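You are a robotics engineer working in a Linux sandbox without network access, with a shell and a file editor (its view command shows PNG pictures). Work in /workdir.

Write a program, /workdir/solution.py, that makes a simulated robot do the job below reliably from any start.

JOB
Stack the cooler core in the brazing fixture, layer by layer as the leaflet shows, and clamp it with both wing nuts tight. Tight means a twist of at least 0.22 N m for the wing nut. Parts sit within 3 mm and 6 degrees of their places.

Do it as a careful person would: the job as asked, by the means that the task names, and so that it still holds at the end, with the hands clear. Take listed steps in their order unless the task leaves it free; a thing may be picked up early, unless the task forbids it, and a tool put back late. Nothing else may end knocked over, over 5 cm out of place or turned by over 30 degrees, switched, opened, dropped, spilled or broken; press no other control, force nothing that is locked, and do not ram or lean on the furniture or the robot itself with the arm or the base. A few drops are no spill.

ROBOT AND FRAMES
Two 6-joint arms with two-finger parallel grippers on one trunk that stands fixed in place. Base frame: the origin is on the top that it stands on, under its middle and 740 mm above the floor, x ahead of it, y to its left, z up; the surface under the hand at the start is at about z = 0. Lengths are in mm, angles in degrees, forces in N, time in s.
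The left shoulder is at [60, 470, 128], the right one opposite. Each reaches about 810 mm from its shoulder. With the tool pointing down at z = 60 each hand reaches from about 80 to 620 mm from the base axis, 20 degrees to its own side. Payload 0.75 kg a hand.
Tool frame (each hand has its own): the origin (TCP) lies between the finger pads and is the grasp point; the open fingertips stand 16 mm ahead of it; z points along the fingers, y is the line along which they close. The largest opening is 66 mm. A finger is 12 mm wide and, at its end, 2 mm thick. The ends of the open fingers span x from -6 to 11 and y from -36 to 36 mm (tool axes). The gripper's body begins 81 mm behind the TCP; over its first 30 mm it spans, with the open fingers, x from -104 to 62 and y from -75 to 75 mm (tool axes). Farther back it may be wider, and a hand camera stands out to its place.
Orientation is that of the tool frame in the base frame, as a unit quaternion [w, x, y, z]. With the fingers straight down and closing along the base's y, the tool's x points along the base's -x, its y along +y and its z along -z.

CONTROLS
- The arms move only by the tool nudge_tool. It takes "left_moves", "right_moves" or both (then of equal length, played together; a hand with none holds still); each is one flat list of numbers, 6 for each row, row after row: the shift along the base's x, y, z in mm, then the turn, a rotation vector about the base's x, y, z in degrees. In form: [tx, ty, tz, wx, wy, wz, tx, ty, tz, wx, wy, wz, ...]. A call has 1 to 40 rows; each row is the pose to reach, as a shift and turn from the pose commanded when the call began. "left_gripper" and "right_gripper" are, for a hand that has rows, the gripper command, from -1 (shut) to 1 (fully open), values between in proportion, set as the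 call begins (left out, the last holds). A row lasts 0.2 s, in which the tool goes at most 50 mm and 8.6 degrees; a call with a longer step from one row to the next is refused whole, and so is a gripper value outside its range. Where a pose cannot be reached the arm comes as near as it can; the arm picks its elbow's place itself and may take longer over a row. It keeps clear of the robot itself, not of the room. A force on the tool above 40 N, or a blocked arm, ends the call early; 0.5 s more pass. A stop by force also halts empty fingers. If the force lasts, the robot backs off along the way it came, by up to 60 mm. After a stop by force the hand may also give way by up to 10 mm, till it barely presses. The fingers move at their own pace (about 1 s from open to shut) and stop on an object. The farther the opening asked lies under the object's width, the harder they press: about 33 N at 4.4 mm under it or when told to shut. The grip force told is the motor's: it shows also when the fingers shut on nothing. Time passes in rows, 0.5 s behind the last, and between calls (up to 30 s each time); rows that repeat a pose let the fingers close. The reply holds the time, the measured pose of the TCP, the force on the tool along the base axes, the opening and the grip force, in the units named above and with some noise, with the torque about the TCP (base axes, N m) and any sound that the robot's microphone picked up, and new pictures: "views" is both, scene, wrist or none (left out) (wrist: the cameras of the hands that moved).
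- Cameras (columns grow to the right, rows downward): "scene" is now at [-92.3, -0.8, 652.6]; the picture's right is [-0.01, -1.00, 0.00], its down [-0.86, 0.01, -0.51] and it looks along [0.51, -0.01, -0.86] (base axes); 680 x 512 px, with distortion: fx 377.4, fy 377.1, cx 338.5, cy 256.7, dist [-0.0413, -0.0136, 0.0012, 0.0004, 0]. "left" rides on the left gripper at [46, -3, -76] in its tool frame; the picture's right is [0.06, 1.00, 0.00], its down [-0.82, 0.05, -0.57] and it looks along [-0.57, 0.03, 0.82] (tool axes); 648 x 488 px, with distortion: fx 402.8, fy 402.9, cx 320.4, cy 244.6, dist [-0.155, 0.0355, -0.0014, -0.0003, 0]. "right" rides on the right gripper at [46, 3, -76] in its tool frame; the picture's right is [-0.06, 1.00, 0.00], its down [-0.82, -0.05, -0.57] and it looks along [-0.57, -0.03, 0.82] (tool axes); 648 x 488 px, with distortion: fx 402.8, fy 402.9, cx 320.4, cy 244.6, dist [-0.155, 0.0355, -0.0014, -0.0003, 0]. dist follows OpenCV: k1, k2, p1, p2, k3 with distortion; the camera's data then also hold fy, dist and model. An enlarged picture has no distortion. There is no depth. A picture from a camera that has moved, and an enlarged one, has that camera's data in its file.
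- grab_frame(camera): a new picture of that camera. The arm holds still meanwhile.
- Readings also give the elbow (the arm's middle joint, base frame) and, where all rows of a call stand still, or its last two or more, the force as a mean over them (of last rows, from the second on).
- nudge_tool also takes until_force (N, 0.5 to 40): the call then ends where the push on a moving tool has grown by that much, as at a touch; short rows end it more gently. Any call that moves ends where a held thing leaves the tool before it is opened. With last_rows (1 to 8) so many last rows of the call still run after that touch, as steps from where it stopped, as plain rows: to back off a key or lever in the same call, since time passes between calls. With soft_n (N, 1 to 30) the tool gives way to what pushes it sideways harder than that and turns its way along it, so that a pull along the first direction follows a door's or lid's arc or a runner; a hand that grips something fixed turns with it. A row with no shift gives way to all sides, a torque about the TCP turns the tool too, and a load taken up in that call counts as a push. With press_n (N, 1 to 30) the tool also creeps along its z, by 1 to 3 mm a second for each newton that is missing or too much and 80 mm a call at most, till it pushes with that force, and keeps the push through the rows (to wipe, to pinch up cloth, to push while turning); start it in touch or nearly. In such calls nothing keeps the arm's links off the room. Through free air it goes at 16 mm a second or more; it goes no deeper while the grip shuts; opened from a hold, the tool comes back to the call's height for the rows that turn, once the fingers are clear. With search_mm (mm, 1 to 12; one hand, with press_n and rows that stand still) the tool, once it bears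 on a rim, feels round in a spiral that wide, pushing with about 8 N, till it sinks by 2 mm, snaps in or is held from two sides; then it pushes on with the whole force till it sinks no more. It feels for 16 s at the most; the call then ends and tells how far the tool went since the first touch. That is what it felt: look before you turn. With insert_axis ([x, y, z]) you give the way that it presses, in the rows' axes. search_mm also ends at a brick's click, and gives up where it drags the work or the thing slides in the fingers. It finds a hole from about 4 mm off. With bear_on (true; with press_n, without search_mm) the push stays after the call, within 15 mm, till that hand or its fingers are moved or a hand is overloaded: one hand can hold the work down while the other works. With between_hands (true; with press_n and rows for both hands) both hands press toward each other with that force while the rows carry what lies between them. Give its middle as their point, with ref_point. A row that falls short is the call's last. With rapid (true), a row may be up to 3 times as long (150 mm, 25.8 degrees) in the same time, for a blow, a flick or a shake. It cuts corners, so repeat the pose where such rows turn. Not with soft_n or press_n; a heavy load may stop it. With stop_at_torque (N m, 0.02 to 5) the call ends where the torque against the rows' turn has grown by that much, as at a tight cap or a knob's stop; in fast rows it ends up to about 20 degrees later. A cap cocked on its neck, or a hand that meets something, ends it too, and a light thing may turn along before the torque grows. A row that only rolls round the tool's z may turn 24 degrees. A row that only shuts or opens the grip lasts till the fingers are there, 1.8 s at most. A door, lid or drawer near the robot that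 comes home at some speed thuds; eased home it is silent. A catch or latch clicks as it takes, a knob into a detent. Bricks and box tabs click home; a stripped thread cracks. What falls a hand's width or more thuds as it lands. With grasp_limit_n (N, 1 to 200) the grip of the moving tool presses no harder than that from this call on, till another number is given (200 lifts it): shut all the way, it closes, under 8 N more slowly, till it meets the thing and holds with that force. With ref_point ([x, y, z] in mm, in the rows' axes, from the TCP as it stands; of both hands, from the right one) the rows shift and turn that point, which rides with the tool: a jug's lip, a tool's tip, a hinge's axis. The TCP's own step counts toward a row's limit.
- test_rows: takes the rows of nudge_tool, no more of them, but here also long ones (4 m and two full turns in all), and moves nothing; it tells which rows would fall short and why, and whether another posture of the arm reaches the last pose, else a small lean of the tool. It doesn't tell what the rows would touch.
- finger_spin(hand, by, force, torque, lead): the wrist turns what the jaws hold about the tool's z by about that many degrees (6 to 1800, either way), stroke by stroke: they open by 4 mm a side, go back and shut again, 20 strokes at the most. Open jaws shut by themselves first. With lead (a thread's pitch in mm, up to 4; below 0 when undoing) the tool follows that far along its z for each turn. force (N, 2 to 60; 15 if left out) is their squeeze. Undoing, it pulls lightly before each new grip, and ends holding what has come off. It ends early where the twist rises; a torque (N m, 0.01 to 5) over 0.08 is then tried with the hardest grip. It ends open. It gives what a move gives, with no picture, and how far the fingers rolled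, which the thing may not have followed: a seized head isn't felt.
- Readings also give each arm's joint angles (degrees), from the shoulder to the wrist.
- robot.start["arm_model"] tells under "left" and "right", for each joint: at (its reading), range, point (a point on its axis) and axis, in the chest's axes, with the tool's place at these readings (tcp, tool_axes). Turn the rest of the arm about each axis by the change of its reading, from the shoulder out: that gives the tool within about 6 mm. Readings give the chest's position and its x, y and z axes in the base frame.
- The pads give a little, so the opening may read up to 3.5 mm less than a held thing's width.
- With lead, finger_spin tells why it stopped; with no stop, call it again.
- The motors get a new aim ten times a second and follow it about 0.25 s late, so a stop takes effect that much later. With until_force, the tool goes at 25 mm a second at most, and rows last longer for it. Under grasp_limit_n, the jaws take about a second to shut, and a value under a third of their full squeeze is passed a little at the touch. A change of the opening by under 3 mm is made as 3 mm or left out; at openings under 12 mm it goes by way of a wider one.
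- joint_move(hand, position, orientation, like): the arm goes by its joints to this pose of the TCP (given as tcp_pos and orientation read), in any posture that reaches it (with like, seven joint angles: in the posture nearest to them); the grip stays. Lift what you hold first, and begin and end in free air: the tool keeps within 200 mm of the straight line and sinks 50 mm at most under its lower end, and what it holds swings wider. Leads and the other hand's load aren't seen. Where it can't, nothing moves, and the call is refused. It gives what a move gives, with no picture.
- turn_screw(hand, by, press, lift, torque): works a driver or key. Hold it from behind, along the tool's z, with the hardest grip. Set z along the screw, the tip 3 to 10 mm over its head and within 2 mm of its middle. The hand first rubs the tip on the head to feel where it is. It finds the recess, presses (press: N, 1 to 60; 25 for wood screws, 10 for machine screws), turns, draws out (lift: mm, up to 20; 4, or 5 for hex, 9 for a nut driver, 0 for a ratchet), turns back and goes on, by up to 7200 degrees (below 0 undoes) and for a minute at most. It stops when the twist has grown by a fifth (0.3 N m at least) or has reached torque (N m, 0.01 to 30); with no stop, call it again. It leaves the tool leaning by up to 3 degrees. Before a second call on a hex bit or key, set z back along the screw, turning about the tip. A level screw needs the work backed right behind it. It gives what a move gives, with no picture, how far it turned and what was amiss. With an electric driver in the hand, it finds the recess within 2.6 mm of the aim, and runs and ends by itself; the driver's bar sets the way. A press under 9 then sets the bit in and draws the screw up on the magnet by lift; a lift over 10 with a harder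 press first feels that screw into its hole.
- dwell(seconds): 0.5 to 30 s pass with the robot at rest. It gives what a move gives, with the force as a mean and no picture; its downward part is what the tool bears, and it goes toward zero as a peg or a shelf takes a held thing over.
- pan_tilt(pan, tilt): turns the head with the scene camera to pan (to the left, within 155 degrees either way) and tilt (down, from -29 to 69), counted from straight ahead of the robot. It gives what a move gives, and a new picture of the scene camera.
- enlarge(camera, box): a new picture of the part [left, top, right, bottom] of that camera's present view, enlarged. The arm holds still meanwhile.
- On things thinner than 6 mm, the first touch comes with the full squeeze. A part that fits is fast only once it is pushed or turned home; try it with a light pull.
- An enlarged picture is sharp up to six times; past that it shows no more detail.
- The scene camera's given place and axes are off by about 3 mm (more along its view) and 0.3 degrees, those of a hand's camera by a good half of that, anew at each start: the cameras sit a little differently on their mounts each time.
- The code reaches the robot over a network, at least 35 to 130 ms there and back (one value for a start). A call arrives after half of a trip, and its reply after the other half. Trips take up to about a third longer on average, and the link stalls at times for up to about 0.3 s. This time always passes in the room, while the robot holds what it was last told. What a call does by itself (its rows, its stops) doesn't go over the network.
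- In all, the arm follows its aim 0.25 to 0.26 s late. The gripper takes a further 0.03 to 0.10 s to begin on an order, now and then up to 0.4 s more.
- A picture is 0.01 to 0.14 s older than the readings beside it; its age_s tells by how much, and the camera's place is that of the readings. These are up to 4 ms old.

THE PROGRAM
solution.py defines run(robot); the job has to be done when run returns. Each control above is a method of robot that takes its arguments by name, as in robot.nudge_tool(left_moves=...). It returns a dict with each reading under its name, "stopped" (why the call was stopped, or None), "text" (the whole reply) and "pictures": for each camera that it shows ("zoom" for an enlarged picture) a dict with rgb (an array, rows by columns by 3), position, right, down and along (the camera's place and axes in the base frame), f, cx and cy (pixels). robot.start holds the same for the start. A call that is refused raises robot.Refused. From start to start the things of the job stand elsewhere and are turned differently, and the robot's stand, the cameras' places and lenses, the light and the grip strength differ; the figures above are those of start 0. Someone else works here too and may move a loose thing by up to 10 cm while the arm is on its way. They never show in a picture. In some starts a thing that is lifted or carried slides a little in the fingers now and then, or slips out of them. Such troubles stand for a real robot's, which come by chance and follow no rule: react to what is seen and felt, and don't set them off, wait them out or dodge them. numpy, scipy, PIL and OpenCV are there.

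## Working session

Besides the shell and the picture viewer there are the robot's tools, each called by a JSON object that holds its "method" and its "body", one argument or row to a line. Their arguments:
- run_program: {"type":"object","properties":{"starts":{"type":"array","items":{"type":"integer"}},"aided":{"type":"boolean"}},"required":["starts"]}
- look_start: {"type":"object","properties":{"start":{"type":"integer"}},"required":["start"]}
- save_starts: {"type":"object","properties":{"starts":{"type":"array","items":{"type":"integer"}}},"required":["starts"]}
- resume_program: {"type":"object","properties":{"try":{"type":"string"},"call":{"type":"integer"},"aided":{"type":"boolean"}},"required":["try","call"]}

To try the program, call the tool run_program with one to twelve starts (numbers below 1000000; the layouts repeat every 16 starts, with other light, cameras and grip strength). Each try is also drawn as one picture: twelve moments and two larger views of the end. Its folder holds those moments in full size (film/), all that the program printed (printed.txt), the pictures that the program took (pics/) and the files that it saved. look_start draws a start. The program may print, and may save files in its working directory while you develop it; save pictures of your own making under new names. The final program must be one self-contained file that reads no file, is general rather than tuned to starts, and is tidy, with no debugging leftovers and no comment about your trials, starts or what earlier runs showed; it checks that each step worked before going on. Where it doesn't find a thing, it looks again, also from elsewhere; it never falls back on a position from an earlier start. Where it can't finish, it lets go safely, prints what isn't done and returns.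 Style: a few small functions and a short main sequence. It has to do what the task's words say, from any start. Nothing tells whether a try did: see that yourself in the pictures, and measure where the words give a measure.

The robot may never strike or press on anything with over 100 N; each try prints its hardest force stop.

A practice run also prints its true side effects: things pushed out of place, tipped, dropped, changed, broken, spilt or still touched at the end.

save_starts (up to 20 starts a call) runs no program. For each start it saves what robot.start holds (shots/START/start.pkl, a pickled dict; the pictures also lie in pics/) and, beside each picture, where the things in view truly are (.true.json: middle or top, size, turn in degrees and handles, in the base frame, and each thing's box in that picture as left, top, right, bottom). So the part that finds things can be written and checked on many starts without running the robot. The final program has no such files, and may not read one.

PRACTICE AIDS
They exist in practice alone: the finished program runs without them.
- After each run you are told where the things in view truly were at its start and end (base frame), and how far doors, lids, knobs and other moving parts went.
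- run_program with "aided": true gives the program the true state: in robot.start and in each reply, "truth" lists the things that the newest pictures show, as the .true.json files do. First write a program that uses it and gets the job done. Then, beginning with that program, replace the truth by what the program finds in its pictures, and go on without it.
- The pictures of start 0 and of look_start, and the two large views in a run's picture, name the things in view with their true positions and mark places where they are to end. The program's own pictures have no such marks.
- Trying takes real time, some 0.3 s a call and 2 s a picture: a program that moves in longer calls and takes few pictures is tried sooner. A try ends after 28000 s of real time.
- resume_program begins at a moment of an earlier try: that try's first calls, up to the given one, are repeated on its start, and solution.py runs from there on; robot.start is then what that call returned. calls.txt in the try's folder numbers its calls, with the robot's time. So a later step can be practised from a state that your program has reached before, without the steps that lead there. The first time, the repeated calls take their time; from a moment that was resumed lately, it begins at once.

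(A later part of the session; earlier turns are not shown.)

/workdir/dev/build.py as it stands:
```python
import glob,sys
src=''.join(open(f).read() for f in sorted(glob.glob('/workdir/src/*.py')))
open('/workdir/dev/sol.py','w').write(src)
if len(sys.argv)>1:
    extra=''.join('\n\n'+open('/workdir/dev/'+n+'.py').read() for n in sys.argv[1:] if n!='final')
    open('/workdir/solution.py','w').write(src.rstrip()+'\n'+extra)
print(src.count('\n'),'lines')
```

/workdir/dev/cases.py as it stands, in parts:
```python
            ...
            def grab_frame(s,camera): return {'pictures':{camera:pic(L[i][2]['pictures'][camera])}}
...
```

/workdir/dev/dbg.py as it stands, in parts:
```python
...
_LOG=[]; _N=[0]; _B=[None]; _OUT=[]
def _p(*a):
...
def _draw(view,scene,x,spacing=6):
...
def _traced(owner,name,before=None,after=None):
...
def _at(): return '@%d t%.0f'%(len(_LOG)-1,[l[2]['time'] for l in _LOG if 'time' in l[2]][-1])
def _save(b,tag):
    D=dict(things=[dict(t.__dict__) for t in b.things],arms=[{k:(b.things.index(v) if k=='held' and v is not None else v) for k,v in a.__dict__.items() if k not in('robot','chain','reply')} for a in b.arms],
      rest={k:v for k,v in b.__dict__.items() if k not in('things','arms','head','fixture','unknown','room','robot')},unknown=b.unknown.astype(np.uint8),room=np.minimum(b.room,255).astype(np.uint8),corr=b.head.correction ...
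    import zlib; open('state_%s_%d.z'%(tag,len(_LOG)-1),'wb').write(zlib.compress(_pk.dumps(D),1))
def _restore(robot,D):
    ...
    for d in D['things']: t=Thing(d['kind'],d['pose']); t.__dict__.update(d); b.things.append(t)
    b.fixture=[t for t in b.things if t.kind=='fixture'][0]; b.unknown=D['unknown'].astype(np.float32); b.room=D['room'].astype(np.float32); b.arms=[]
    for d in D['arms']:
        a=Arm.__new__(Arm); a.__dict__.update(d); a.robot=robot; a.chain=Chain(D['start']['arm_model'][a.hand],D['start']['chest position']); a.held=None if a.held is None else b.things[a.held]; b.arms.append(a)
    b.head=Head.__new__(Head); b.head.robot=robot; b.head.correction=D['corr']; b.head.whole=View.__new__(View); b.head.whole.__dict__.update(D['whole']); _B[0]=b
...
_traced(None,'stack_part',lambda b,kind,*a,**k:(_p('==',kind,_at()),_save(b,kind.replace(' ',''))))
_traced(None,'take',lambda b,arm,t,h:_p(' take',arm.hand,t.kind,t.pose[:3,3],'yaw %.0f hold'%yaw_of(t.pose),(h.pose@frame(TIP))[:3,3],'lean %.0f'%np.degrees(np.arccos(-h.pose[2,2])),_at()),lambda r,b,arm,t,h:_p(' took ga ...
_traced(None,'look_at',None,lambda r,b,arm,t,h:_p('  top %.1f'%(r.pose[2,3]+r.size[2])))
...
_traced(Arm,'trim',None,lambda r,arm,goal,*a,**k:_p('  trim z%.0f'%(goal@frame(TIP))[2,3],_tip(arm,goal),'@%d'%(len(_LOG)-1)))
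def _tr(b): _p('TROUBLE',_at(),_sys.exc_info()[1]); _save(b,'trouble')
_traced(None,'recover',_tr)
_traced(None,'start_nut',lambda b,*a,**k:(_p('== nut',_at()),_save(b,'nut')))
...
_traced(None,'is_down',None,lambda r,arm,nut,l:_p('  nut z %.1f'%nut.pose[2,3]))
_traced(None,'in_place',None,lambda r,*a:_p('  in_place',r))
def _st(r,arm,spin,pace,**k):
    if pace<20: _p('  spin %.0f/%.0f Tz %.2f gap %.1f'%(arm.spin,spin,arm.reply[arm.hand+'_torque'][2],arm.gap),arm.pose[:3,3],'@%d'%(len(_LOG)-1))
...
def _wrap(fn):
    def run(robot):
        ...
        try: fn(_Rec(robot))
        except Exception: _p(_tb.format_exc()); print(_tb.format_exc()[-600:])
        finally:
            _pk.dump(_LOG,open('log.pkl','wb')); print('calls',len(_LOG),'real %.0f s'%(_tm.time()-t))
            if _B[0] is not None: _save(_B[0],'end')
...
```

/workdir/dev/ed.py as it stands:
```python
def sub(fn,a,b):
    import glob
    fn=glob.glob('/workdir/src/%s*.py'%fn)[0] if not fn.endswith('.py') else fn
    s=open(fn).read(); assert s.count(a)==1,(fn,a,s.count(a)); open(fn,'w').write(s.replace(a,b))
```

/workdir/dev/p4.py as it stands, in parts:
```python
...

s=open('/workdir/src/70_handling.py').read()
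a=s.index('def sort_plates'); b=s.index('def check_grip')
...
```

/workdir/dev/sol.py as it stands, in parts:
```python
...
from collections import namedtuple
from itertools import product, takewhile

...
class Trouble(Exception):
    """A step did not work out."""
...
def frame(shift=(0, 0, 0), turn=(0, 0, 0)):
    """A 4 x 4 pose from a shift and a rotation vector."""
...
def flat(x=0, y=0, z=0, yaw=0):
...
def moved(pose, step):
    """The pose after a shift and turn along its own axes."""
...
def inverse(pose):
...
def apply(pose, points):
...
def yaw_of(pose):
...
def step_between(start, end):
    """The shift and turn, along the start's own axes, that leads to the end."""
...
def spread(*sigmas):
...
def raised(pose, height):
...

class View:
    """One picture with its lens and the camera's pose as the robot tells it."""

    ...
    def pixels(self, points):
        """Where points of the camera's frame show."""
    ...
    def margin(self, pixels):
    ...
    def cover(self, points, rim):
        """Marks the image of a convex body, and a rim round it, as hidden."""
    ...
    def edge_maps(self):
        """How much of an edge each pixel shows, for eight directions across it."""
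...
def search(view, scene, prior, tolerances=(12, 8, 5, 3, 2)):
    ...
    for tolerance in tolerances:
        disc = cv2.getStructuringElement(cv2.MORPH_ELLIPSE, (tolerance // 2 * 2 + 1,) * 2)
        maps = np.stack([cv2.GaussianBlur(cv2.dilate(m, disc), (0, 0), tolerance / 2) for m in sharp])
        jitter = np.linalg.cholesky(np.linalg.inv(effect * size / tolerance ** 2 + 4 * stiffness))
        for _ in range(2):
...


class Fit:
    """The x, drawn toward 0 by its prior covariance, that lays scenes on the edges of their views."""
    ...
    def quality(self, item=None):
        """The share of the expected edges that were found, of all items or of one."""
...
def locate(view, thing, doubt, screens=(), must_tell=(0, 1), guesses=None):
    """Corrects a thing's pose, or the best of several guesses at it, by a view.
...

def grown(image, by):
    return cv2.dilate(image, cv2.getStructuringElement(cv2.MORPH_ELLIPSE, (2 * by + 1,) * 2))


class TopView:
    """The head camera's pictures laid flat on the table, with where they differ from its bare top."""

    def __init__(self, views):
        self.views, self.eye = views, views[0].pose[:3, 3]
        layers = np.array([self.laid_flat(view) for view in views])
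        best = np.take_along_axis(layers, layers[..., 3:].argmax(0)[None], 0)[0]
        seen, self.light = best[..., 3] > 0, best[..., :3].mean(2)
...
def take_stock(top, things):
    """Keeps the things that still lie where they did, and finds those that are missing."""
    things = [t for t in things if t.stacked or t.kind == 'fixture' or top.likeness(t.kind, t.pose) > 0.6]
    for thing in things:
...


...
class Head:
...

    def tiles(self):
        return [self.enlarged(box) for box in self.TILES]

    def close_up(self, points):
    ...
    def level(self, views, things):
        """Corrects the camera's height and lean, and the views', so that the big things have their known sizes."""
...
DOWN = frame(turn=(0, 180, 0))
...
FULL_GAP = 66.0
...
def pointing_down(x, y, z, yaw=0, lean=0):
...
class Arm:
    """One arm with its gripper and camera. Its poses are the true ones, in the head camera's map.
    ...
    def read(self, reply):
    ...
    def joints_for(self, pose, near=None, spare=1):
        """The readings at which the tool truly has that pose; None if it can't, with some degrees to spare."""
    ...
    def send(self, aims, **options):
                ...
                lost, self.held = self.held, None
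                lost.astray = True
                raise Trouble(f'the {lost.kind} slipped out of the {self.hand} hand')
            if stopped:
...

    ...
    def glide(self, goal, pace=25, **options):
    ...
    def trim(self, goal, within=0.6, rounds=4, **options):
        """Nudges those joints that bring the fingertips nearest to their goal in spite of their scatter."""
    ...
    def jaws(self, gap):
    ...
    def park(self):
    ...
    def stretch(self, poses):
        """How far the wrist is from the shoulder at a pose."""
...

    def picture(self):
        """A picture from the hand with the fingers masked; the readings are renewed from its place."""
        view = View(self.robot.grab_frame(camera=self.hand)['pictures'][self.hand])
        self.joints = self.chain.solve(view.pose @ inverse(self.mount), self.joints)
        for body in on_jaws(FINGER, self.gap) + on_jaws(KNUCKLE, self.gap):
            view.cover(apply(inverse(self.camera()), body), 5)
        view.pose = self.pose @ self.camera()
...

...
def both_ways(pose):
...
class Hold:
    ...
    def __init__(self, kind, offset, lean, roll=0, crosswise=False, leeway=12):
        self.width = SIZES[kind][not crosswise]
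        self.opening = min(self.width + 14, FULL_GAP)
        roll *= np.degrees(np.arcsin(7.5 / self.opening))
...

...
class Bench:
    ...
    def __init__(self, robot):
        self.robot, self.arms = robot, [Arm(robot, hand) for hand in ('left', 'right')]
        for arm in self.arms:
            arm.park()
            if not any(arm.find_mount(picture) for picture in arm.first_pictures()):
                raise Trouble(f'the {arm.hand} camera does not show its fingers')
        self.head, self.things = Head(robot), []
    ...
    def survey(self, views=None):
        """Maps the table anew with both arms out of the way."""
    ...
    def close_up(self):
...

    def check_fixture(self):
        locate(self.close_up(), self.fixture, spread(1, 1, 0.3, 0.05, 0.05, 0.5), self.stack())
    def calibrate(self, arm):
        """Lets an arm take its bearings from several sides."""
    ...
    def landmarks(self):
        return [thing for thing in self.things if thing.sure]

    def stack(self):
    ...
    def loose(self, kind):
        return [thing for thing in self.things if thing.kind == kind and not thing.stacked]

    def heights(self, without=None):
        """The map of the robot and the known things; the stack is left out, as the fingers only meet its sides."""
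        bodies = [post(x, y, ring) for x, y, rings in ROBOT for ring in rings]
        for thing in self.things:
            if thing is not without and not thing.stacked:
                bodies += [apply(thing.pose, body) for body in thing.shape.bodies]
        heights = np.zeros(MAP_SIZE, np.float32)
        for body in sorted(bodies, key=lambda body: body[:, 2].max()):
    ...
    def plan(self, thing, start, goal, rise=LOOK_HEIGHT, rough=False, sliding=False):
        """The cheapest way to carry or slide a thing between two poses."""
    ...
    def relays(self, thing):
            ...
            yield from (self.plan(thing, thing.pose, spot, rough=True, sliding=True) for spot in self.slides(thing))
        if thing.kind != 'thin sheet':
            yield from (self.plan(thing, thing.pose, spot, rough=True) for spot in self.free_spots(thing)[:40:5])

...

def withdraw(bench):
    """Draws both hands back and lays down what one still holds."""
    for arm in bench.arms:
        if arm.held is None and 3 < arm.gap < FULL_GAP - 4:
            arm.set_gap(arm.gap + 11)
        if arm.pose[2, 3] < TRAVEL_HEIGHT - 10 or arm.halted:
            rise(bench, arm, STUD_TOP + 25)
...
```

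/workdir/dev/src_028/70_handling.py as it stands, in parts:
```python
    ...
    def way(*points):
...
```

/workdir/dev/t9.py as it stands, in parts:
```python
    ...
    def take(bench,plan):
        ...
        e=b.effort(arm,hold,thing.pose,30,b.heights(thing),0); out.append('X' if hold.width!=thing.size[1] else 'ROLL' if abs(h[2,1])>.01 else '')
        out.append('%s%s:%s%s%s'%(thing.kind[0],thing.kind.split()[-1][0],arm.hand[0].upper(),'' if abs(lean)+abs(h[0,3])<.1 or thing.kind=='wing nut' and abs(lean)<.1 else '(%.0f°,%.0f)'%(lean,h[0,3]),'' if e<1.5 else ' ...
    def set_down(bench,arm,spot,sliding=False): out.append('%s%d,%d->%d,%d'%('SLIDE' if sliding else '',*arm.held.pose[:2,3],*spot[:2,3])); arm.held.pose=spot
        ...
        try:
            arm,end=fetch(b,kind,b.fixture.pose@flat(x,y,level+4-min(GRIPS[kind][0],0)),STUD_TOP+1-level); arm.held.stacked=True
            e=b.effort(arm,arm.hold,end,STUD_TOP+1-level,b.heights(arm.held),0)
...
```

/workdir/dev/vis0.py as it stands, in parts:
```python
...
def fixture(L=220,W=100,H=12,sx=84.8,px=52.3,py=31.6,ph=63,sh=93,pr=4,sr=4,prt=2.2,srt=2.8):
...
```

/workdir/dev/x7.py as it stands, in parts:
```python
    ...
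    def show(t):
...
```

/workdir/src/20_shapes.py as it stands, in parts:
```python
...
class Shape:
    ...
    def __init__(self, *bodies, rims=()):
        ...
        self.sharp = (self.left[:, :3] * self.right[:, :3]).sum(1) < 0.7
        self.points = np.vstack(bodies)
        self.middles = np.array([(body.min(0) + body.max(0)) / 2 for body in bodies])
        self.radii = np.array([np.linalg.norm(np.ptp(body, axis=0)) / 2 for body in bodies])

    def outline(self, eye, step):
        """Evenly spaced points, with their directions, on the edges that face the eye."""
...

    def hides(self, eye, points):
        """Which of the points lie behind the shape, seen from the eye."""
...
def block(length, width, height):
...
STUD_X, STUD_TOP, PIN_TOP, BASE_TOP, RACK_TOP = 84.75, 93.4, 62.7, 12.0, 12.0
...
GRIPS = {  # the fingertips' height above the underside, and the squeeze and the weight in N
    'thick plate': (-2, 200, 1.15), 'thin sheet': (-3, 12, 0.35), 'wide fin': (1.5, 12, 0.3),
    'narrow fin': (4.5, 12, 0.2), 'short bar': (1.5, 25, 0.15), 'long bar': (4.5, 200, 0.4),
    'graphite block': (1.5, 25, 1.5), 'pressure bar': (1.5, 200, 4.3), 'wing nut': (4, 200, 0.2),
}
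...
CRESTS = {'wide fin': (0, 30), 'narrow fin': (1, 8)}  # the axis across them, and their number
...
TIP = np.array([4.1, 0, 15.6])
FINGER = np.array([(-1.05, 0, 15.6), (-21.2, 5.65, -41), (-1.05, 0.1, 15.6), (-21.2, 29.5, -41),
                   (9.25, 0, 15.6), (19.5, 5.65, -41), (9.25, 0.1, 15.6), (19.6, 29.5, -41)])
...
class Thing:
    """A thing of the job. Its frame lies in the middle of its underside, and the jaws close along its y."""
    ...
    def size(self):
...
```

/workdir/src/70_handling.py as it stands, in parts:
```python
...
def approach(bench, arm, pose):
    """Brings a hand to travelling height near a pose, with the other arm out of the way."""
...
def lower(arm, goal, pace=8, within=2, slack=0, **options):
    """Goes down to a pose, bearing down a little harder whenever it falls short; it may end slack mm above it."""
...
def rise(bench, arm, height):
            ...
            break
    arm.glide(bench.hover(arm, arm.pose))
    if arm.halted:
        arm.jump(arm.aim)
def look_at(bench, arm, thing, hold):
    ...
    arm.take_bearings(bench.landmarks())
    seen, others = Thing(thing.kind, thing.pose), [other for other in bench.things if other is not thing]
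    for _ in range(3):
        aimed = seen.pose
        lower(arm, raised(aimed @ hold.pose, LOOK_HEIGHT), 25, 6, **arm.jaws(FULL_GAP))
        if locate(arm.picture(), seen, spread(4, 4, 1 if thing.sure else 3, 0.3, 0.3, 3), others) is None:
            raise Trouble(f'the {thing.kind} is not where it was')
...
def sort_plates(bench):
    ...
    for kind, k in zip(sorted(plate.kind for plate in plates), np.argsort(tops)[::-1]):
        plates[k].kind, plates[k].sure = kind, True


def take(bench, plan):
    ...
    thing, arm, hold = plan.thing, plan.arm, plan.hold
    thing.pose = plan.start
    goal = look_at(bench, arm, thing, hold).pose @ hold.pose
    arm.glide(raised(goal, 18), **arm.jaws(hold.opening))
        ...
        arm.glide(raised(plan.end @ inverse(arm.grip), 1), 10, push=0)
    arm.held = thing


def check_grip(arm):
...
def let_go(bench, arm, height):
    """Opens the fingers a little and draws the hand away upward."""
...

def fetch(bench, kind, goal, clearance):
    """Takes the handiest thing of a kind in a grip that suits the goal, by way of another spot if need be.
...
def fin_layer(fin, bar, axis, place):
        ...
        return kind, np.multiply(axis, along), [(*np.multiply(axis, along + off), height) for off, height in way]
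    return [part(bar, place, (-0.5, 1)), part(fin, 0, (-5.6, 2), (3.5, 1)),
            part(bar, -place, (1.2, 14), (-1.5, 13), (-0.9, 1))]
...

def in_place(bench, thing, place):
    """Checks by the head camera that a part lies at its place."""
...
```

```bash
cd /workdir/dev; cat > ../src/35_hunt.py <<'E'


# ---------------------------------------------------------------- finding a thing that lies anyhow

def clues(view, before=None):
    """A view with maps of its edges and a last one of its changes; what showed before is left out of the edges."""
    edges = view.edge_maps()
    if before is None:
        return view, edges + [0 * edges[0]]
    change = np.log(view.image + 25) - np.log(before.image + 25)
    change = cv2.blur(np.abs(change - np.median(change, axis=(0, 1))).mean(2), (3, 3))
    edges = [np.maximum(new - grown(old, 1), 0) for new, old in zip(edges, before.edge_maps())]
    return view, edges + [np.where(before.open, np.clip(change / 0.08 - 0.4, 0, 1), np.float32(0.3))]


def looked_up(view, maps, which, pixels):
    at = np.clip(pixels + 0.5, 0, view.size - 1).astype(int)
    return maps[which, at[..., 1], at[..., 0]] * (view.margin(pixels) > 0)


def agreement(thing, poses, view, maps):
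    """For many poses of a thing at once: how well a view's clues show its outline and its face."""
    shape, poses = thing.shape, inverse(view.pose) @ poses
    points, along, edge = shape.along_edges(np.arange(len(shape.starts)), shape.lengths.sum() / 90)
    face = (np.random.default_rng(0).uniform(-0.4, 0.4, (12, 3)) + (0, 0, 0.5)) * thing.size
    starts, ends, face = (view.pixels(np.swapaxes(poses[:, :3, :3] @ own.T + poses[:, :3, 3:], 1, 2))
                          for own in (points, points + along, face))
    eyes = np.c_[-np.einsum('nji,nj->ni', poses[:, :3, :3], poses[:, :3, 3]), np.ones(len(poses))]
    runs = ends - starts
    across = np.round(np.arctan2(runs[..., 0], -runs[..., 1]) / np.pi * 8).astype(int) % 8
    lengths = np.linalg.norm(runs, axis=2) * shape.shown(eyes)[:, edge] * poses[:, 2, 3:] / view.focal[0]
    found = ((looked_up(view, maps, across, starts) - 0.1 * (view.margin(starts) > 0)) * lengths).sum(1)
    return found / (0.5 * lengths.sum(1) + 28) + 0.3 * looked_up(view, maps, 8, face).mean(1)


def hunt(thing, evidence, around, reach):
    """The pose near a point that agrees best with the clues of several views; many guesses improve side by side."""
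    random, middle = np.random.default_rng(), frame((0, 0, -thing.size[2] / 2))
    radii = np.sqrt(np.sum(np.square(thing.size)) - np.square(thing.size)) / 2

    def motions(shifts, turns):
        poses = np.tile(np.eye(4), (len(shifts), 1, 1))
        poses[:, :3, :3], poses[:, :3, 3] = turns.as_matrix(), shifts
        return poses

    def merits(poses):
        sunk = np.maximum(-(poses @ middle @ np.c_[block(*thing.size), np.ones(8)].T)[:, 2].min(1), 0)
        return (sum(agreement(thing, poses @ middle, *entry) for entry in soft) - 0.01 * sunk
                - 0.03 * ((poses[:, :2, 3] - around[:2]) ** 2).sum(1) / reach ** 2)
    for tolerance, count in ((8, 400), (5, 150), (3, 60), (1.5, 20), (0.8, 6)):
        soft = [(view, softened(maps, tolerance * view.focal[0] / np.linalg.norm(view.pose[:3, 3] - around)))
                for view, maps in evidence]
        if count == 400:
            places = np.c_[random.normal(around[:2], reach, (200000, 2)), 80 * random.random(200000) ** 2]
            odds = 0.02 + sum(looked_up(view, maps, 8, view.pixels(apply(inverse(view.pose), places)))
                              for view, maps in soft)
            turns = np.c_[random.uniform(0, 360, 24000), random.laplace(0, 16, (24000, 2))]
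            poses = motions(random.choice(places, 24000, p=odds / odds.sum()), Rotation.from_euler('ZYX', turns, degrees=True))
        poses = poses[np.argsort(-np.hstack([merits(part) for part in np.array_split(poses, 6)]))[:count]]
        for _ in range(5):
            steps = random.normal(size=(2400, 6)) * tolerance * 0.6 * np.exp(random.normal(size=(2400, 1)) * 0.7)
            steps[::2400 // count] = 0
            brood = np.repeat(poses, 2400 // count, 0) @ motions(steps[:, :3], Rotation.from_rotvec(steps[:, 3:] / radii))
            poses = brood[merits(brood).reshape(count, -1).argmax(1) + np.arange(0, 2400, 2400 // count)]
    best = poses[merits(poses).argmax()]
    alike = [frame(turn=turn) for turn in Rotation.create_group('O').as_rotvec(degrees=True)]
    alike = [best @ turn for turn in alike if np.allclose(np.abs(turn[:3, :3]) @ thing.size, thing.size)]
    return (best if thing.kind == 'wing nut' else max(alike, key=lambda pose: pose[2, 2])) @ middle
E
cat > p6.py <<'E'
from ed import sub
sub('20','''        self.points = np.vstack(bodies)
''','''        self.lengths = np.linalg.norm(self.ends - self.starts, axis=1)
        self.points = np.vstack(bodies)
''')
s=open('/workdir/src/20_shapes.py').read()
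a=s.index('    def outline('); b=s.index('    def hides(')
s=s[:a]+'''    def shown(self, eyes):
        """Which edges show to an eye (x, y, z, 1), or to each of several."""
        left, right = eyes @ self.left.T > 0, eyes @ self.right.T > 0
        return (left ^ right) | (left & self.sharp)

    def along_edges(self, edges, step):
        """Evenly spaced points on some of the edges, with their directions and their edges."""
        total = np.cumsum(self.lengths[edges])
        at = np.arange(step / 2, self.lengths[edges].sum(), step)
        number = np.searchsorted(total, at)
        edge = edges[number]
        along = (self.ends - self.starts)[edge] / self.lengths[edge, None]
        return self.ends[edge] + along * (at - total[number])[:, None], along, edge

    def outline(self, eye, step):
        return self.along_edges(np.flatnonzero(self.shown(np.r_[eye, 1])), step)[:2]

'''+s[b:]
open('/workdir/src/20_shapes.py','w').write(s)
sub('40','''def grown(image, by):
    return cv2.dilate(image, cv2.getStructuringElement(cv2.MORPH_ELLIPSE, (2 * by + 1,) * 2))


''','')
sub('30','''class View:
''','''def grown(image, by):
    return cv2.dilate(image, cv2.getStructuringElement(cv2.MORPH_ELLIPSE, (2 * by + 1,) * 2))


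def softened(maps, tolerance):
    """Maps that also answer up to some pixels beside what they show."""
    return np.stack([cv2.GaussianBlur(grown(m, int(tolerance / 2)), (0, 0), tolerance / 2) for m in maps])


class View:
''')
sub('30','''        disc = cv2.getStructuringElement(cv2.MORPH_ELLIPSE, (tolerance // 2 * 2 + 1,) * 2)
        maps = np.stack([cv2.GaussianBlur(cv2.dilate(m, disc), (0, 0), tolerance / 2) for m in sharp])
''','''        maps = softened(sharp, tolerance)
''')
sub('40','''    def tiles(self):''','''    def picture(self):
        view = View(self.robot.grab_frame(camera='scene')['pictures']['scene'])
        view.pose = self.correction @ view.pose
        return view

    def tiles(self):''')
sub('40',"if t.stacked or t.kind == 'fixture' or","if t.stacked or t.astray or t.kind == 'fixture' or")
sub('60','''        for arm in self.arms:
            self.calibrate(arm)
''','''        for arm in self.arms:
            self.calibrate(arm)
        self.frame, self.before = apply(self.fixture.pose, self.fixture.shape.points), None
''')
sub('60','''    def check_fixture(self):''','''    def overview(self):
        """The whole table and the fixture, in the same two pictures each time, with both arms out of the way."""
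        for arm in self.arms:
            arm.park()
        return [self.head.picture(), self.head.close_up(self.frame)]

    def check_fixture(self):''')
sub('60','''        """The map of the robot and the known things; the stack is left out, as the fingers only meet its sides."""
''','''        """The map of the robot and the known things; the stack's top is left out, as the fingers meet its sides."""
''')
sub('60','''            if thing is not without and not thing.stacked:
                bodies += [apply(thing.pose, body) for body in thing.shape.bodies]
''','''            if thing is not without:
                bodies += [apply(raised(thing.pose, -8 * thing.stacked), body) for body in thing.shape.bodies]
''')
sub('60',"        return [thing for thing in self.things if thing.sure]","        return [thing for thing in self.things if thing.sure and not thing.astray]")
sub('60','''        return [thing for thing in self.things if thing.kind == kind and not thing.stacked]
''','''        """The things of a kind that are yet to be stacked; only those that got away, if there are any."""
        things = [thing for thing in self.things if thing.kind == kind and not thing.stacked]
        return [thing for thing in things if thing.astray] or things
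''')
sub('60','''        if thing.kind != 'thin sheet':
''','''        if thing.astray:
            yield self.plan(thing, thing.pose, thing.home, rough=True)
        if thing.kind != 'thin sheet':
''')
sub('50','''                lost.astray = True
''','''                lost.astray, lost.pose = True, self.pose @ self.grip
''')
sub('70','''    arm.glide(bench.hover(arm, arm.pose))
''','''    hover = bench.hover(arm, arm.pose)
    if arm.joints_for(hover, arm.joints) is None:
        hover = pointing_down(*hover[:3, 3], yaw_of(hover @ DOWN))
    arm.glide(hover)
''')
sub('70','''    seen, others = Thing(thing.kind, thing.pose), [other for other in bench.things if other is not thing]
''','''    seen, others = copy(thing), [other for other in bench.things if other is not thing]
    doubt = spread(3, 3, 3, 2, 2, 3) if thing.astray else spread(4, 4, 1 if thing.sure else 3, 0.3, 0.3, 3)
''')
sub('70',"locate(arm.picture(), seen, spread(4, 4, 1 if thing.sure else 3, 0.3, 0.3, 3), others)","locate(arm.picture(), seen, doubt, others)")
sub('10','from itertools','from copy import copy\nfrom itertools')
sub('70','''    thing.pose = plan.start
    goal =''','''    thing.pose = plan.start
    goal =''')
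sub('70','''    arm.held = thing

''','''    for view in bench.before if not thing.astray else ():
        view.cover(apply(inverse(view.pose) @ thing.pose, thing.shape.points), 3)
    arm.held, thing.astray = thing, False

''')
sub('70','''def fetch(''','''def track_down(bench, thing):
    """Finds a thing that got away: roughly by what has changed in the head's pictures, then from a hand as well."""
    evidence = [clues(*pair) for pair in zip(bench.overview(), bench.before)]
    middle = hunt(thing, evidence, thing.pose[:3, 3], 100)[:3, 3]
    views = [bench.head.close_up(middle + block(1, 1, 0) * (max(thing.size) + 40))]
    arm = min(bench.arms, key=lambda arm: arm.stretch(frame(middle) @ DOWN))
    for yaw in (-50, -140):
        approach(bench, arm, flat(*middle, yaw * arm.side) @ pointing_down(-60, 0, 0))
        views.append(arm.picture())
    pose = hunt(thing, evidence + [clues(view) for view in views], middle, 40)
    others = [(other.shape, other.pose, 0) for other in bench.things if other is not thing]

    def scene(view):
        return lambda x: [(shape, inverse(view.pose) @ place, weight)
                          for shape, place, weight in [(thing.shape, moved(pose, x), 1), *others]]
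    fit = Fit([(view, scene(view)) for view in views], spread(2, 2, 2, 3, 3, 3))
    if fit.quality() < 0.45:
        raise Trouble(f'the {thing.kind} is not to be found')
    thing.pose = moved(pose, fit.x)


def fetch(''')
s=open('/workdir/src/70_handling.py').read()
a=s.index('def in_place'); 
s=s[:a]+'''def lies_at(thing, place):
    """Whether a thing's pose, either way round, is as near to its place as the cameras can tell."""
    limits = [4.5 if length <= 10 else 2.5 for length in thing.size[:2]] + [2.5, 6, 3, 4]
    if thing.kind in CRESTS:
        limits[:2] = 3.5, 9
    return any((np.abs(step_between(place, pose)) < limits).all() for pose in both_ways(thing.pose))


def lay_in(bench, kind, way, level, crowded):
    """Brings a part and lowers it, along the points of its way, onto the layer whose top is at that level."""
    planned = bench.fixture.pose @ flat(*way[0][:2], level + 4 - min(GRIPS[kind][0], 0))
    arm, entry = fetch(bench, kind, planned, STUD_TOP + 1 - level)
    thing, turn = arm.held, inverse(planned) @ entry
    line_up(bench, arm, raised(entry, STUD_TOP + 1 - level))
    tips = apply(inverse(arm.grip), FINGER[[0, 4]])[:, 2].min()
    lowest = max(0, 0.7 + 10 * crowded - tips)
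    poses = [bench.fixture.pose @ flat(x, y, level + max(z, lowest)) @ turn @ inverse(arm.grip) for x, y, z in way]
    for count, pose in enumerate(poses):
        lower(arm, pose, 3 if count else 8, slack=5.5)
    if kind in ('short bar', 'long bar'):
        arm.trim(poses[-1], 0.8, 3, push=0)
    let_go(bench, arm, STUD_TOP + 25)
    return thing


def stack_part(bench, kind, place, way, level, crowded):
    """Lays a part in its place, unless it has dropped right into it, and checks by the head camera that it lies there."""
    place = bench.fixture.pose @ flat(*place, level)
    thing = next((t for t in bench.loose(kind) if lies_at(t, place)), None) or lay_in(bench, kind, way, level, crowded)
    views, thing.pose, thing.astray = bench.overview(), place, False
    shows = locate(views[1], thing, spread(2, 2, 1, 1, 1, 1.5), [*bench.stack(), bench.fixture]) is not None
    if not (shows and lies_at(thing, place)):
        thing.astray = True
        raise Trouble(f'the {kind} does not lie in its place')
    bench.before, thing.pose, thing.stacked = views, place, True
'''
s=s.replace('''        plates[k].kind, plates[k].sure = kind, True
''','''        plates[k].kind, plates[k].sure = kind, True
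    bench.before = bench.overview()
''')
open('/workdir/src/70_handling.py','w').write(s)
sub('90','''    withdraw(bench)
    bench.survey()
''','''    withdraw(bench)
    for thing in bench.things:
        if thing.astray:
            track_down(bench, thing)
    bench.survey()
''')
# debug wrapper
sub('dbg.py',"""_traced(None,'take',lambda b,arm,t,h:_p(' take',arm.hand,t.kind,t.pose[:3,3],'yaw %.0f hold'%yaw_of(t.pose),(h.pose@frame(TIP))[:3,3],'lean %.0f'%np.degrees(np.arccos(-h.pose[2,2])),_at()),lambda r,b,arm,t,h:_p(' took gap',arm.gap,'force',arm.reply[arm.hand+'_grasp_force'],_at()))""",
"""_traced(None,'take',lambda b,p:_p(' take',p.arm.hand,p.thing.kind,p.start[:3,3],'yaw %.0f hold'%yaw_of(p.start),(p.hold.pose@frame(TIP))[:3,3],'lean %.0f'%np.degrees(np.arccos(-p.hold.pose[2,2])),'cost %.1f'%p.cost,'SLIDE'*bool(p.sliding),'to',p.end[:3,3],_at()),lambda r,b,p:_p(' took gap',p.arm.gap,'force',p.arm.reply[p.arm.hand+'_grasp_force'],_at()))
def _ypr(P): return Rotation.from_matrix(P[:3,:3]).as_euler('ZYX',degrees=True)
_traced(None,'hunt',None,lambda r,t,*a:_p('  hunt',t.kind,apply(r,(0,0,t.size[2]/2)),'ypr',_ypr(r),_at()))
_traced(None,'track_down',lambda b,t:_save(b,'hunt'),lambda r,b,t:_p('  tracked',t.kind,apply(t.pose,(0,0,t.size[2]/2)),'ypr',_ypr(t.pose),_at()))
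_lf=locate_fin
def locate_fin(view,fin,doubt):
    was=fin.pose; r=_lf(view,fin,doubt); _N[0]+=1
    _p('  fin %d @%d %s/%s %s %s'%(_N[0],len(_LOG)-1,_sys._getframe(2).f_code.co_name,'head' if view.size[0]>660 else 'hand',fin.kind,r),step_between(was,fin.pose))
    cv2.imwrite('fit%03d.jpg'%_N[0],cv2.resize(_draw(view,lambda x:[(fin.shape,inverse(view.pose)@fin.pose,1)],np.zeros(1)),(648,488))[:,:,::-1],[1,85])
    return r""")
sub('dbg.py',"""_traced(None,'in_place',None,lambda r,*a:_p('  in_place',r))\n""","")
sub('dbg.py',"""def _tr(b): _p('TROUBLE',_at(),_sys.exc_info()[1]); _save(b,'trouble')
_traced(None,'recover',_tr)""","""_print=print
def print(*a): _print(*a); _p('TROUBLE' if str(a[0]).startswith('Trouble') else 'SAID',_at(),*a)
_traced(None,'recover',lambda b:_save(b,'trouble'))""")
sub('dbg.py',"if k not in('things','arms','head','fixture','unknown','room','robot')},","if k not in('things','arms','head','fixture','unknown','room','robot','before')},before=[_pack(v) for v in getattr(b,'before',None) or []],")
sub('dbg.py',"{k:(b.things.index(v) if k=='held' and v is not None else v)","{k:(b.things.index(v) if k=='held' and v is not None else v.__dict__ if k=='hold' and v is not None else v)")
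sub('dbg.py',"def _save(b,tag):","""def _pack(v): return dict(v.__dict__,image=cv2.imencode('.png',np.clip(v.image+.5,0,255).astype(np.uint8))[1])
def _unpack(d):
    v=View.__new__(View); v.__dict__.update(d); v.image=cv2.imdecode(d['image'],1).astype(np.float32); return v
def _save(b,tag):""")
sub('dbg.py',"b.arms=[]\n","b.arms=[]; b.before=[_unpack(d) for d in D['before']]\n")
sub('dbg.py',"a.held=None if a.held is None else b.things[a.held];","a.held=None if a.held is None else b.things[a.held]; a.hold=a.hold and NS(**a.hold);")
sub('dbg.py',"print(_tb.format_exc()[-600:])","_print(_tb.format_exc()[-600:])")
sub('dbg.py',"print('calls'","_print('calls'")
E
python3 p6.py; python3 build.py
cat > drops.py <<'E'
import random as _rd
_DROP=dict(armed=False,at=0,done=set(),p=1.0,step=None,kinds=None)
def _now(): return [l[2]['time'] for l in _LOG if 'time' in l[2]][-1]
def _arm_drop(r,b,p):
    if p.sliding or _DROP['step'] in _DROP['done'] or (_DROP['kinds'] and p.thing.kind not in _DROP['kinds']): return
    _DROP['done'].add(_DROP['step'])
    if _rd.random()<_DROP['p']: _DROP.update(armed=True,at=_now()+_rd.uniform(1,_DROP.get('span',20)))
_traced(None,'take',None,_arm_drop)
_traced(None,'persist',lambda *a:_DROP.update(step=object(),armed=False))
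_send0=Arm.send
def _send(arm,aims,**o):
    if _DROP['armed'] and arm.held and len(aims)>2 and _now()+.2*len(aims)>_DROP['at']:
        k=max(int((_DROP['at']-_now())/.2),0); _DROP['armed']=False
        if k>1: _send0(arm,aims[:k],**o)
        t=arm.held; _p('INJECT drop',t.kind,(arm.pose@arm.grip)[:3,3],_at()); arm.held=None
        _send0(arm,aims[k:k+4],**arm.jaws(arm.gap+9)); t.astray=True; t.pose=arm.pose@arm.grip
        raise Trouble('the %s was dropped for practice'%t.kind)
    return _send0(arm,aims,**o)
Arm.send=_send
def _truth(b,t):
    for l in _LOG[::-1]:
        if l[0]=='grab_frame' and l[1]['camera']=='scene' and 'truth' in l[2]:
            for u in l[2]['truth']:
                if u['name'].split()[0]==t.kind.split()[0] and np.linalg.norm(np.array(u['centre'][:2])-t.pose[:2,3])<200: _p('  truth',u['centre'],'yaw',u['yaw'],'tilt',u['tilt'],u['foot_top_z'])
            return
_td=track_down
def track_down(b,t):
    try: _td(b,t)
    finally: _truth(b,t)
E
cat > x9.py <<'E'
TRIES=4
run=_wrap(run)
E
python3 build.py dbg drops x9; python3 -c "import sys; sys.path.insert(0,'/workdir'); import solution"; python3 t9.py 0 10
```

```text
1661 lines
1661 lines
0 [259.  70.] [] 21s sb:L(10°,0) X sb:R(25°,0)[6.0@569,-139] 569,-139->140,0 pb:L(5°,35) SLIDE498,44->462,79 pb:L(10°,0) wn:R(5°,-4) 387,-440->180,0
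10 [263.  69.] [] 24s ROLL pb:R(36°,70) SLIDE577,116->501,-68 pb:R(20°,10) 476,-243->140,0
```

```bash
cd /workdir/dev; cat > p7.py <<'E'
from ed import sub
s=open('/workdir/src/70_handling.py').read()
a=s.index('def stack_part'); 
s=s[:a]+'''def stack_part(bench, kind, place, way, level, crowded):
    """Lays a part in its place and checks by the head camera that it lies there, unless it has dropped right into it."""
    place = bench.fixture.pose @ flat(*place, level)
    dropped_in = next((thing for thing in bench.loose(kind) if lies_at(thing, place)), None)
    thing = dropped_in or lay_in(bench, kind, way, level, crowded)
    views, thing.pose = bench.overview(), place
    if not dropped_in:
        shows = locate(views[1], thing, spread(2, 2, 1, 1, 1, 1.5), [*bench.stack(), bench.fixture]) is not None
        if kind in CRESTS:
            thing.pose = thing.pose @ flat(y=-step_between(place, thing.pose)[1])
        if not (shows and lies_at(thing, place)):
            thing.astray = True
            raise Trouble(f'the {kind} does not lie in its place')
    bench.before, thing.pose, thing.stacked, thing.astray = views, place, True, False
'''
s=s.replace('''    if thing.kind in CRESTS:
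        limits[:2] = 3.5, 9
''','')
s=s.replace("part(fin, 0, (-5.6, 2), (3.5, 1))","part(fin, 1, (-6.6, 2), (2.5, 1))")
open('/workdir/src/70_handling.py','w').write(s)
sub('60',"        self.opening = min(self.width + 14, FULL_GAP)","        self.opening = min(self.width + (8 if kind == 'narrow fin' else 14), FULL_GAP)")
sub('t9.py',"arm.held.stacked=True","arm.held.stacked=True; arm.held.pose=b.fixture.pose@flat(x,y,level)")
E
python3 p7.py; python3 build.py dbg drops x9;  python3 t9.py 0 10
```

```text
1663 lines
0 [259.  70.] [] 18s sb:L(10°,0) X sb:R(25°,0)[6.0@569,-139] 569,-139->140,0 pb:L(5°,35) SLIDE498,44->370,171 wn:R(5°,-4) 387,-440->140,0
10 [263.  69.] [] 10s ROLL pb:L(11°,0)[5.7@577,116] SLIDE577,116->436,257 476,-243->140,0
```

{"method": "run_program", "body": {
  "starts": [100,101,102,103],
  "aided": true
}}

```text
start 100: the program ran to its end; ended at 1520 s after 697 calls; force stops 0; side effects: none; picture: runs/029_start100/film.png
truly, at the start (base frame, mm): thick side plate middle [395.0, -172.0, 15.0], turned -94.0 degrees; short bar middle [371.0, -355.0, 5.0], turned -47.0 degrees; short bar middle [320.0, -293.0, 5.0], turned -81.0 degrees; wide fin middle [224.0, 379.0, 5.0], turned -101.0 degrees; thin parting sheet middle [311.0, -165.0, 13.0], turned -94.0 degrees; long bar middle [607.0, 332.0, 5.0], turned -151.0 degrees; long bar middle [410.0, 204.0, 5.0], turned -2.0 degrees; narrow fin middle [406.0, 346.0, 5.0], turned 91.0 degrees; thin parting sheet middle [226.0, -159.0, 13.0], turned -94.0 degrees; short bar middle [477.0, 335.0, 5.0], turned 47.0 degrees; short bar middle [119.0, -6.0, 5.0], turned -58.0 degrees; wide fin middle [152.0, 233.0, 5.0], turned -177.0 degrees; thick side plate middle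 [141.0, -152.0, 15.0], turned -94.0 degrees; graphite block middle [390.0, 79.0, 5.0], turned -111.0 degrees; pressure bar middle [490.0, 39.0, 5.0], turned -87.0 degrees; wing nut middle [460.0, -324.0, 10.0], turned -68.0 degrees
truly, at the end (base frame, mm): thick side plate middle [395.0, -172.0, 15.0], turned -94.0 degrees; short bar middle [371.0, -355.0, 5.0], turned -47.0 degrees; short bar middle [260.0, -6.0, 22.0], turned -90.0 degrees; wide fin middle [261.0, 69.0, 22.0], turned -90.0 degrees; thin parting sheet middle [311.0, -165.0, 13.0], turned -94.0 degrees; long bar middle [239.0, 73.0, 33.0], turned -90.0 degrees; long bar middle [283.0, 69.0, 33.0], turned -90.0 degrees; narrow fin middle [264.0, 70.0, 39.0], turned -90.0 degrees; thin parting sheet middle [261.0, 69.0, 28.0], turned -90.0 degrees; short bar middle [262.0, 145.0, 22.0], turned -90.0 degrees; short bar middle [119.0, -6.0, 5.0], turned -58.0 degrees; wide fin middle [152.0, 233.0, 5.0], turned -177.0 degrees; thick side plate middle [260.0, 69.0, 15.0], turned -90.0 degrees; graphite block middle [390.0, 79.0, 5.0], turned -111.0 degrees; pressure bar middle [490.0, 39.0, 5.0], turned -87.0 degrees; wing nut middle [460.0, -324.0, 10.0], turned -68.0 degrees
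Trouble: the thick plate was dropped for practice.
Trouble: the short bar was dropped for practice.
Trouble: the wide fin was dropped for practice.
Trouble: the short bar was dropped for practice.
Trouble: the thin sheet was dropped for practice.
Trouble: the long bar was dropped for practice.
Trouble: the narrow fin was dropped for practice.
Trouble: the long bar was dropped for practice.
Trouble: the long bar does not lie in its place.
Trouble: the long bar is not where it was.
Trouble: the long bar is not where it was.
Giving up: the step keeps failing. Not done: lay a long bar in layer 4; lay a thin sheet in layer 5; lay a short bar in layer 6; lay a wide fin in layer 6; lay a short bar in layer 6; lay a thick plate in layer 7; lay a graphite block in layer 8; lay a pressure bar in layer 9; put the right wing nut on; tighten the right wing nut; put the left wing nut on; tighten the left wing nut; check the right wing nut again.
calls 698 real 1242 s

start 101: the program ran to its end; ended at 1387 s after 683 calls; force stops 1, the hardest at 48 N; side effects: none; picture: runs/029_start101/film.png
truly, at the start (base frame, mm): thick side plate middle [564.0, -285.0, 15.0], turned -95.0 degrees; short bar middle [321.0, -383.0, 5.0], turned 76.0 degrees; short bar middle [79.0, -344.0, 5.0], turned -161.0 degrees; wide fin middle [311.0, 142.0, 5.0], turned -170.0 degrees; thin parting sheet middle [479.0, -278.0, 13.0], turned -95.0 degrees; long bar middle [572.0, 230.0, 5.0], turned -116.0 degrees; long bar middle [455.0, 229.0, 5.0], turned -106.0 degrees; narrow fin middle [380.0, 284.0, 5.0], turned -78.0 degrees; thin parting sheet middle [395.0, -270.0, 13.0], turned -95.0 degrees; short bar middle [106.0, 118.0, 5.0], turned 52.0 degrees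; short bar middle [156.0, -85.0, 5.0], turned 54.0 degrees; wide fin middle [133.0, 301.0, 5.0], turned 18.0 degrees; thick side plate middle [310.0, -263.0, 15.0], turned -95.0 degrees; graphite block middle [389.0, -29.0, 5.0], turned -85.0 degrees; pressure bar middle [507.0, -60.0, 5.0], turned -97.0 degrees; wing nut middle [224.0, -350.0, 10.0], turned -117.0 degrees
truly, at the end (base frame, mm): thick side plate middle [564.0, -285.0, 15.0], turned -95.0 degrees; short bar middle [261.0, -106.0, 22.0], turned -90.0 degrees; short bar middle [79.0, -344.0, 5.0], turned -161.0 degrees; wide fin middle [311.0, 142.0, 5.0], turned -170.0 degrees; thin parting sheet middle [479.0, -278.0, 13.0], turned -95.0 degrees; long bar middle [572.0, 230.0, 5.0], turned -116.0 degrees; long bar middle [283.0, -31.0, 33.0], turned 90.0 degrees; narrow fin middle [263.0, -31.0, 38.0], turned -90.0 degrees; thin parting sheet middle [260.0, -30.0, 28.0], turned 90.0 degrees; short bar middle [260.0, 44.0, 22.0], turned 90.0 degrees; short bar middle [156.0, -85.0, 5.0], turned 54.0 degrees; wide fin middle [260.0, -31.0, 22.0], turned -90.0 degrees; thick side plate middle [261.0, -30.0, 15.0], turned -90.0 degrees; graphite block middle [389.0, -29.0, 5.0], turned -85.0 degrees; pressure bar middle [507.0, -60.0, 5.0], turned -97.0 degrees; wing nut middle [224.0, -350.0, 10.0], turned -117.0 degrees
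Trouble: the thick plate was dropped for practice.
Trouble: the short bar was dropped for practice.
Trouble: the wide fin was dropped for practice.
Trouble: the short bar was dropped for practice.
Trouble: the short bar is not where it was.
Trouble: the short bar is not where it was.
Trouble: the thin sheet was dropped for practice.
Trouble: the long bar was dropped for practice.
Trouble: the narrow fin was dropped for practice.
Trouble: the left arm was stopped: stopped in row 4 (left hand): the force on the tool passed its limit at 48 N (the readings are from after the stop); the commanded pose is now the measured one.
Trouble: the narrow fin does not lie in its place.
Trouble: no arm can bring the narrow fin to its place.
Giving up: the step keeps failing. Not done: lay a narrow fin in layer 4; lay a long bar in layer 4; lay a thin sheet in layer 5; lay a short bar in layer 6; lay a wide fin in layer 6; lay a short bar in layer 6; lay a thick plate in layer 7; lay a graphite block in layer 8; lay a pressure bar in layer 9; put the right wing nut on; tighten the right wing nut; put the left wing nut on; tighten the left wing nut; check the right wing nut again.
calls 684 real 1141 s

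start 102: the program ran to its end; ended at 502 s after 196 calls; force stops 0; side effects: none; picture: runs/029_start102/film.png
truly, at the start (base frame, mm): thick side plate middle [510.0, -206.0, 15.0], turned -92.0 degrees; short bar middle [523.0, 34.0, 5.0], turned -99.0 degrees; short bar middle [458.0, 39.0, 5.0], turned -176.0 degrees; wide fin middle [310.0, 337.0, 5.0], turned -78.0 degrees; thin parting sheet middle [425.0, -203.0, 13.0], turned -92.0 degrees; long bar middle [460.0, 278.0, 5.0], turned -87.0 degrees; long bar middle [550.0, 178.0, 5.0], turned 85.0 degrees; narrow fin middle [397.0, 341.0, 5.0], turned -87.0 degrees; thin parting sheet middle [340.0, -200.0, 13.0], turned -92.0 degrees; short bar middle [163.0, 253.0, 5.0], turned 60.0 degrees; short bar middle [169.0, 68.0, 5.0], turned 9.0 degrees; wide fin middle [205.0, 420.0, 5.0], turned 72.0 degrees; thick side plate middle [255.0, -197.0, 15.0], turned -92.0 degrees; graphite block middle [417.0, 121.0, 5.0], turned 2.0 degrees; pressure bar middle [604.0, 197.0, 5.0], turned 92.0 degrees; wing nut middle [248.0, -330.0, 10.0], turned -178.0 degrees
truly, at the end (base frame, mm): thick side plate middle [510.0, -206.0, 15.0], turned -92.0 degrees; short bar middle [523.0, 34.0, 5.0], turned -99.0 degrees; short bar middle [458.0, 39.0, 5.0], turned -176.0 degrees; wide fin middle [310.0, 337.0, 5.0], turned -78.0 degrees; thin parting sheet middle [425.0, -203.0, 13.0], turned -92.0 degrees; long bar middle [460.0, 278.0, 5.0], turned -87.0 degrees; long bar middle [550.0, 178.0, 5.0], turned 85.0 degrees; narrow fin middle [397.0, 341.0, 5.0], turned -87.0 degrees; thin parting sheet middle [340.0, -200.0, 13.0], turned -92.0 degrees; short bar middle [163.0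, 253.0, 5.0], turned 60.0 degrees; short bar middle [169.0, 68.0, 5.0], turned 9.0 degrees; wide fin middle [205.0, 420.0, 5.0], turned 72.0 degrees; thick side plate middle [273.0, -92.0, 3.0], turned -160.0 degrees; graphite block middle [417.0, 121.0, 5.0], turned 2.0 degrees; pressure bar middle [604.0, 197.0, 5.0], turned 92.0 degrees; wing nut middle [248.0, -330.0, 10.0], turned -178.0 degrees
Trouble: the thick plate was dropped for practice.
Trouble: the right hand met something 4 mm too early.
Trouble: the right hand met something 4 mm too early.
Trouble: the right hand met something 4 mm too early.
Giving up: the step keeps failing. Not done: lay a thick plate in layer 1; lay a short bar in layer 2; lay a wide fin in layer 2; lay a short bar in layer 2; lay a thin sheet in layer 3; lay a long bar in layer 4; lay a narrow fin in layer 4; lay a long bar in layer 4; lay a thin sheet in layer 5; lay a short bar in layer 6; lay a wide fin in layer 6; lay a short bar in layer 6; lay a thick plate in layer 7; lay a graphite block in layer 8; lay a pressure bar in layer 9; put the right wing nut on; tighten the right wing nut; put the left wing nut on; tighten the left wing nut; check the right wing nut again.
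calls 197 real 519 s

start 103: the program ran to its end; ended at 494 s after 190 calls; force stops 1, the hardest at 50 N; side effects: bp fixture is still touched; picture: runs/029_start103/film.png
truly, at the start (base frame, mm): thick side plate middle [436.0, -130.0, 15.0], turned -83.0 degrees; short bar middle [284.0, -291.0, 5.0], turned 142.0 degrees; short bar middle [323.0, -364.0, 5.0], turned -121.0 degrees; wide fin middle [322.0, 294.0, 5.0], turned -98.0 degrees; thin parting sheet middle [352.0, -139.0, 13.0], turned -83.0 degrees; long bar middle [529.0, 326.0, 5.0], turned 120.0 degrees; long bar middle [446.0, 318.0, 5.0], turned 92.0 degrees; narrow fin middle [400.0, 296.0, 5.0], turned -88.0 degrees; thin parting sheet middle [268.0, -149.0, 13.0], turned -83.0 degrees; short bar middle [429.0, -2.0, 5.0], turned 88.0 degrees; short bar middle [547.0, 211.0, 5.0], turned 2.0 degrees; wide fin middle [160.0, 264.0, 5.0], turned -3.0 degrees; thick side plate middle [183.0, -159.0, 15.0], turned -83.0 degrees; graphite block middle [377.0, 108.0, 5.0], turned -103.0 degrees; pressure bar middle [487.0, 91.0, 5.0], turned -89.0 degrees; wing nut middle [559.0, -355.0, 10.0], turned 47.0 degrees
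truly, at the end (base frame, mm): thick side plate middle [436.0, -130.0, 15.0], turned -83.0 degrees; short bar middle [284.0, -291.0, 5.0], turned 142.0 degrees; short bar middle [323.0, -364.0, 5.0], turned -121.0 degrees; wide fin middle [322.0, 294.0, 5.0], turned -98.0 degrees; thin parting sheet middle [352.0, -139.0, 13.0], turned -83.0 degrees; long bar middle [529.0, 326.0, 5.0], turned 120.0 degrees; long bar middle [446.0, 318.0, 5.0], turned 92.0 degrees; narrow fin middle [400.0, 296.0, 5.0], turned -88.0 degrees; thin parting sheet middle [268.0, -149.0, 13.0], turned -83.0 degrees; short bar middle [429.0, -2.0, 5.0], turned 88.0 degrees; wide fin middle [160.0, 264.0, 5.0], turned -3.0 degrees; thick side plate middle [272.0, 105.0, 15.0], turned 180.0 degrees; graphite block middle [377.0, 108.0, 5.0], turned -103.0 degrees; pressure bar middle [487.0, 91.0, 5.0], turned -89.0 degrees; wing nut middle [559.0, -355.0, 10.0], turned 47.0 degrees; wing nut middle [559.0, -306.0, 10.0], turned -170.0 degrees
Trouble: the thick plate was dropped for practice.
Trouble: the jaws closed to 0 mm on the thick plate.
Trouble: the jaws closed to 61 mm on the thick plate.
Trouble: the left arm was stopped: stopped in row 6 (left hand): the force on the tool passed its limit at 50 N (the readings are from after the stop); the commanded pose is now the measured one.
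Giving up: the step keeps failing. Not done: lay a thick plate in layer 1; lay a short bar in layer 2; lay a wide fin in layer 2; lay a short bar in layer 2; lay a thin sheet in layer 3; lay a long bar in layer 4; lay a narrow fin in layer 4; lay a long bar in layer 4; lay a thin sheet in layer 5; lay a short bar in layer 6; lay a wide fin in layer 6; lay a short bar in layer 6; lay a thick plate in layer 7; lay a graphite block in layer 8; lay a pressure bar in layer 9; put the right wing nut on; tighten the right wing nut; put the left wing nut on; tighten the left wing nut; check the right wing nut again.
calls 191 real 563 s
```

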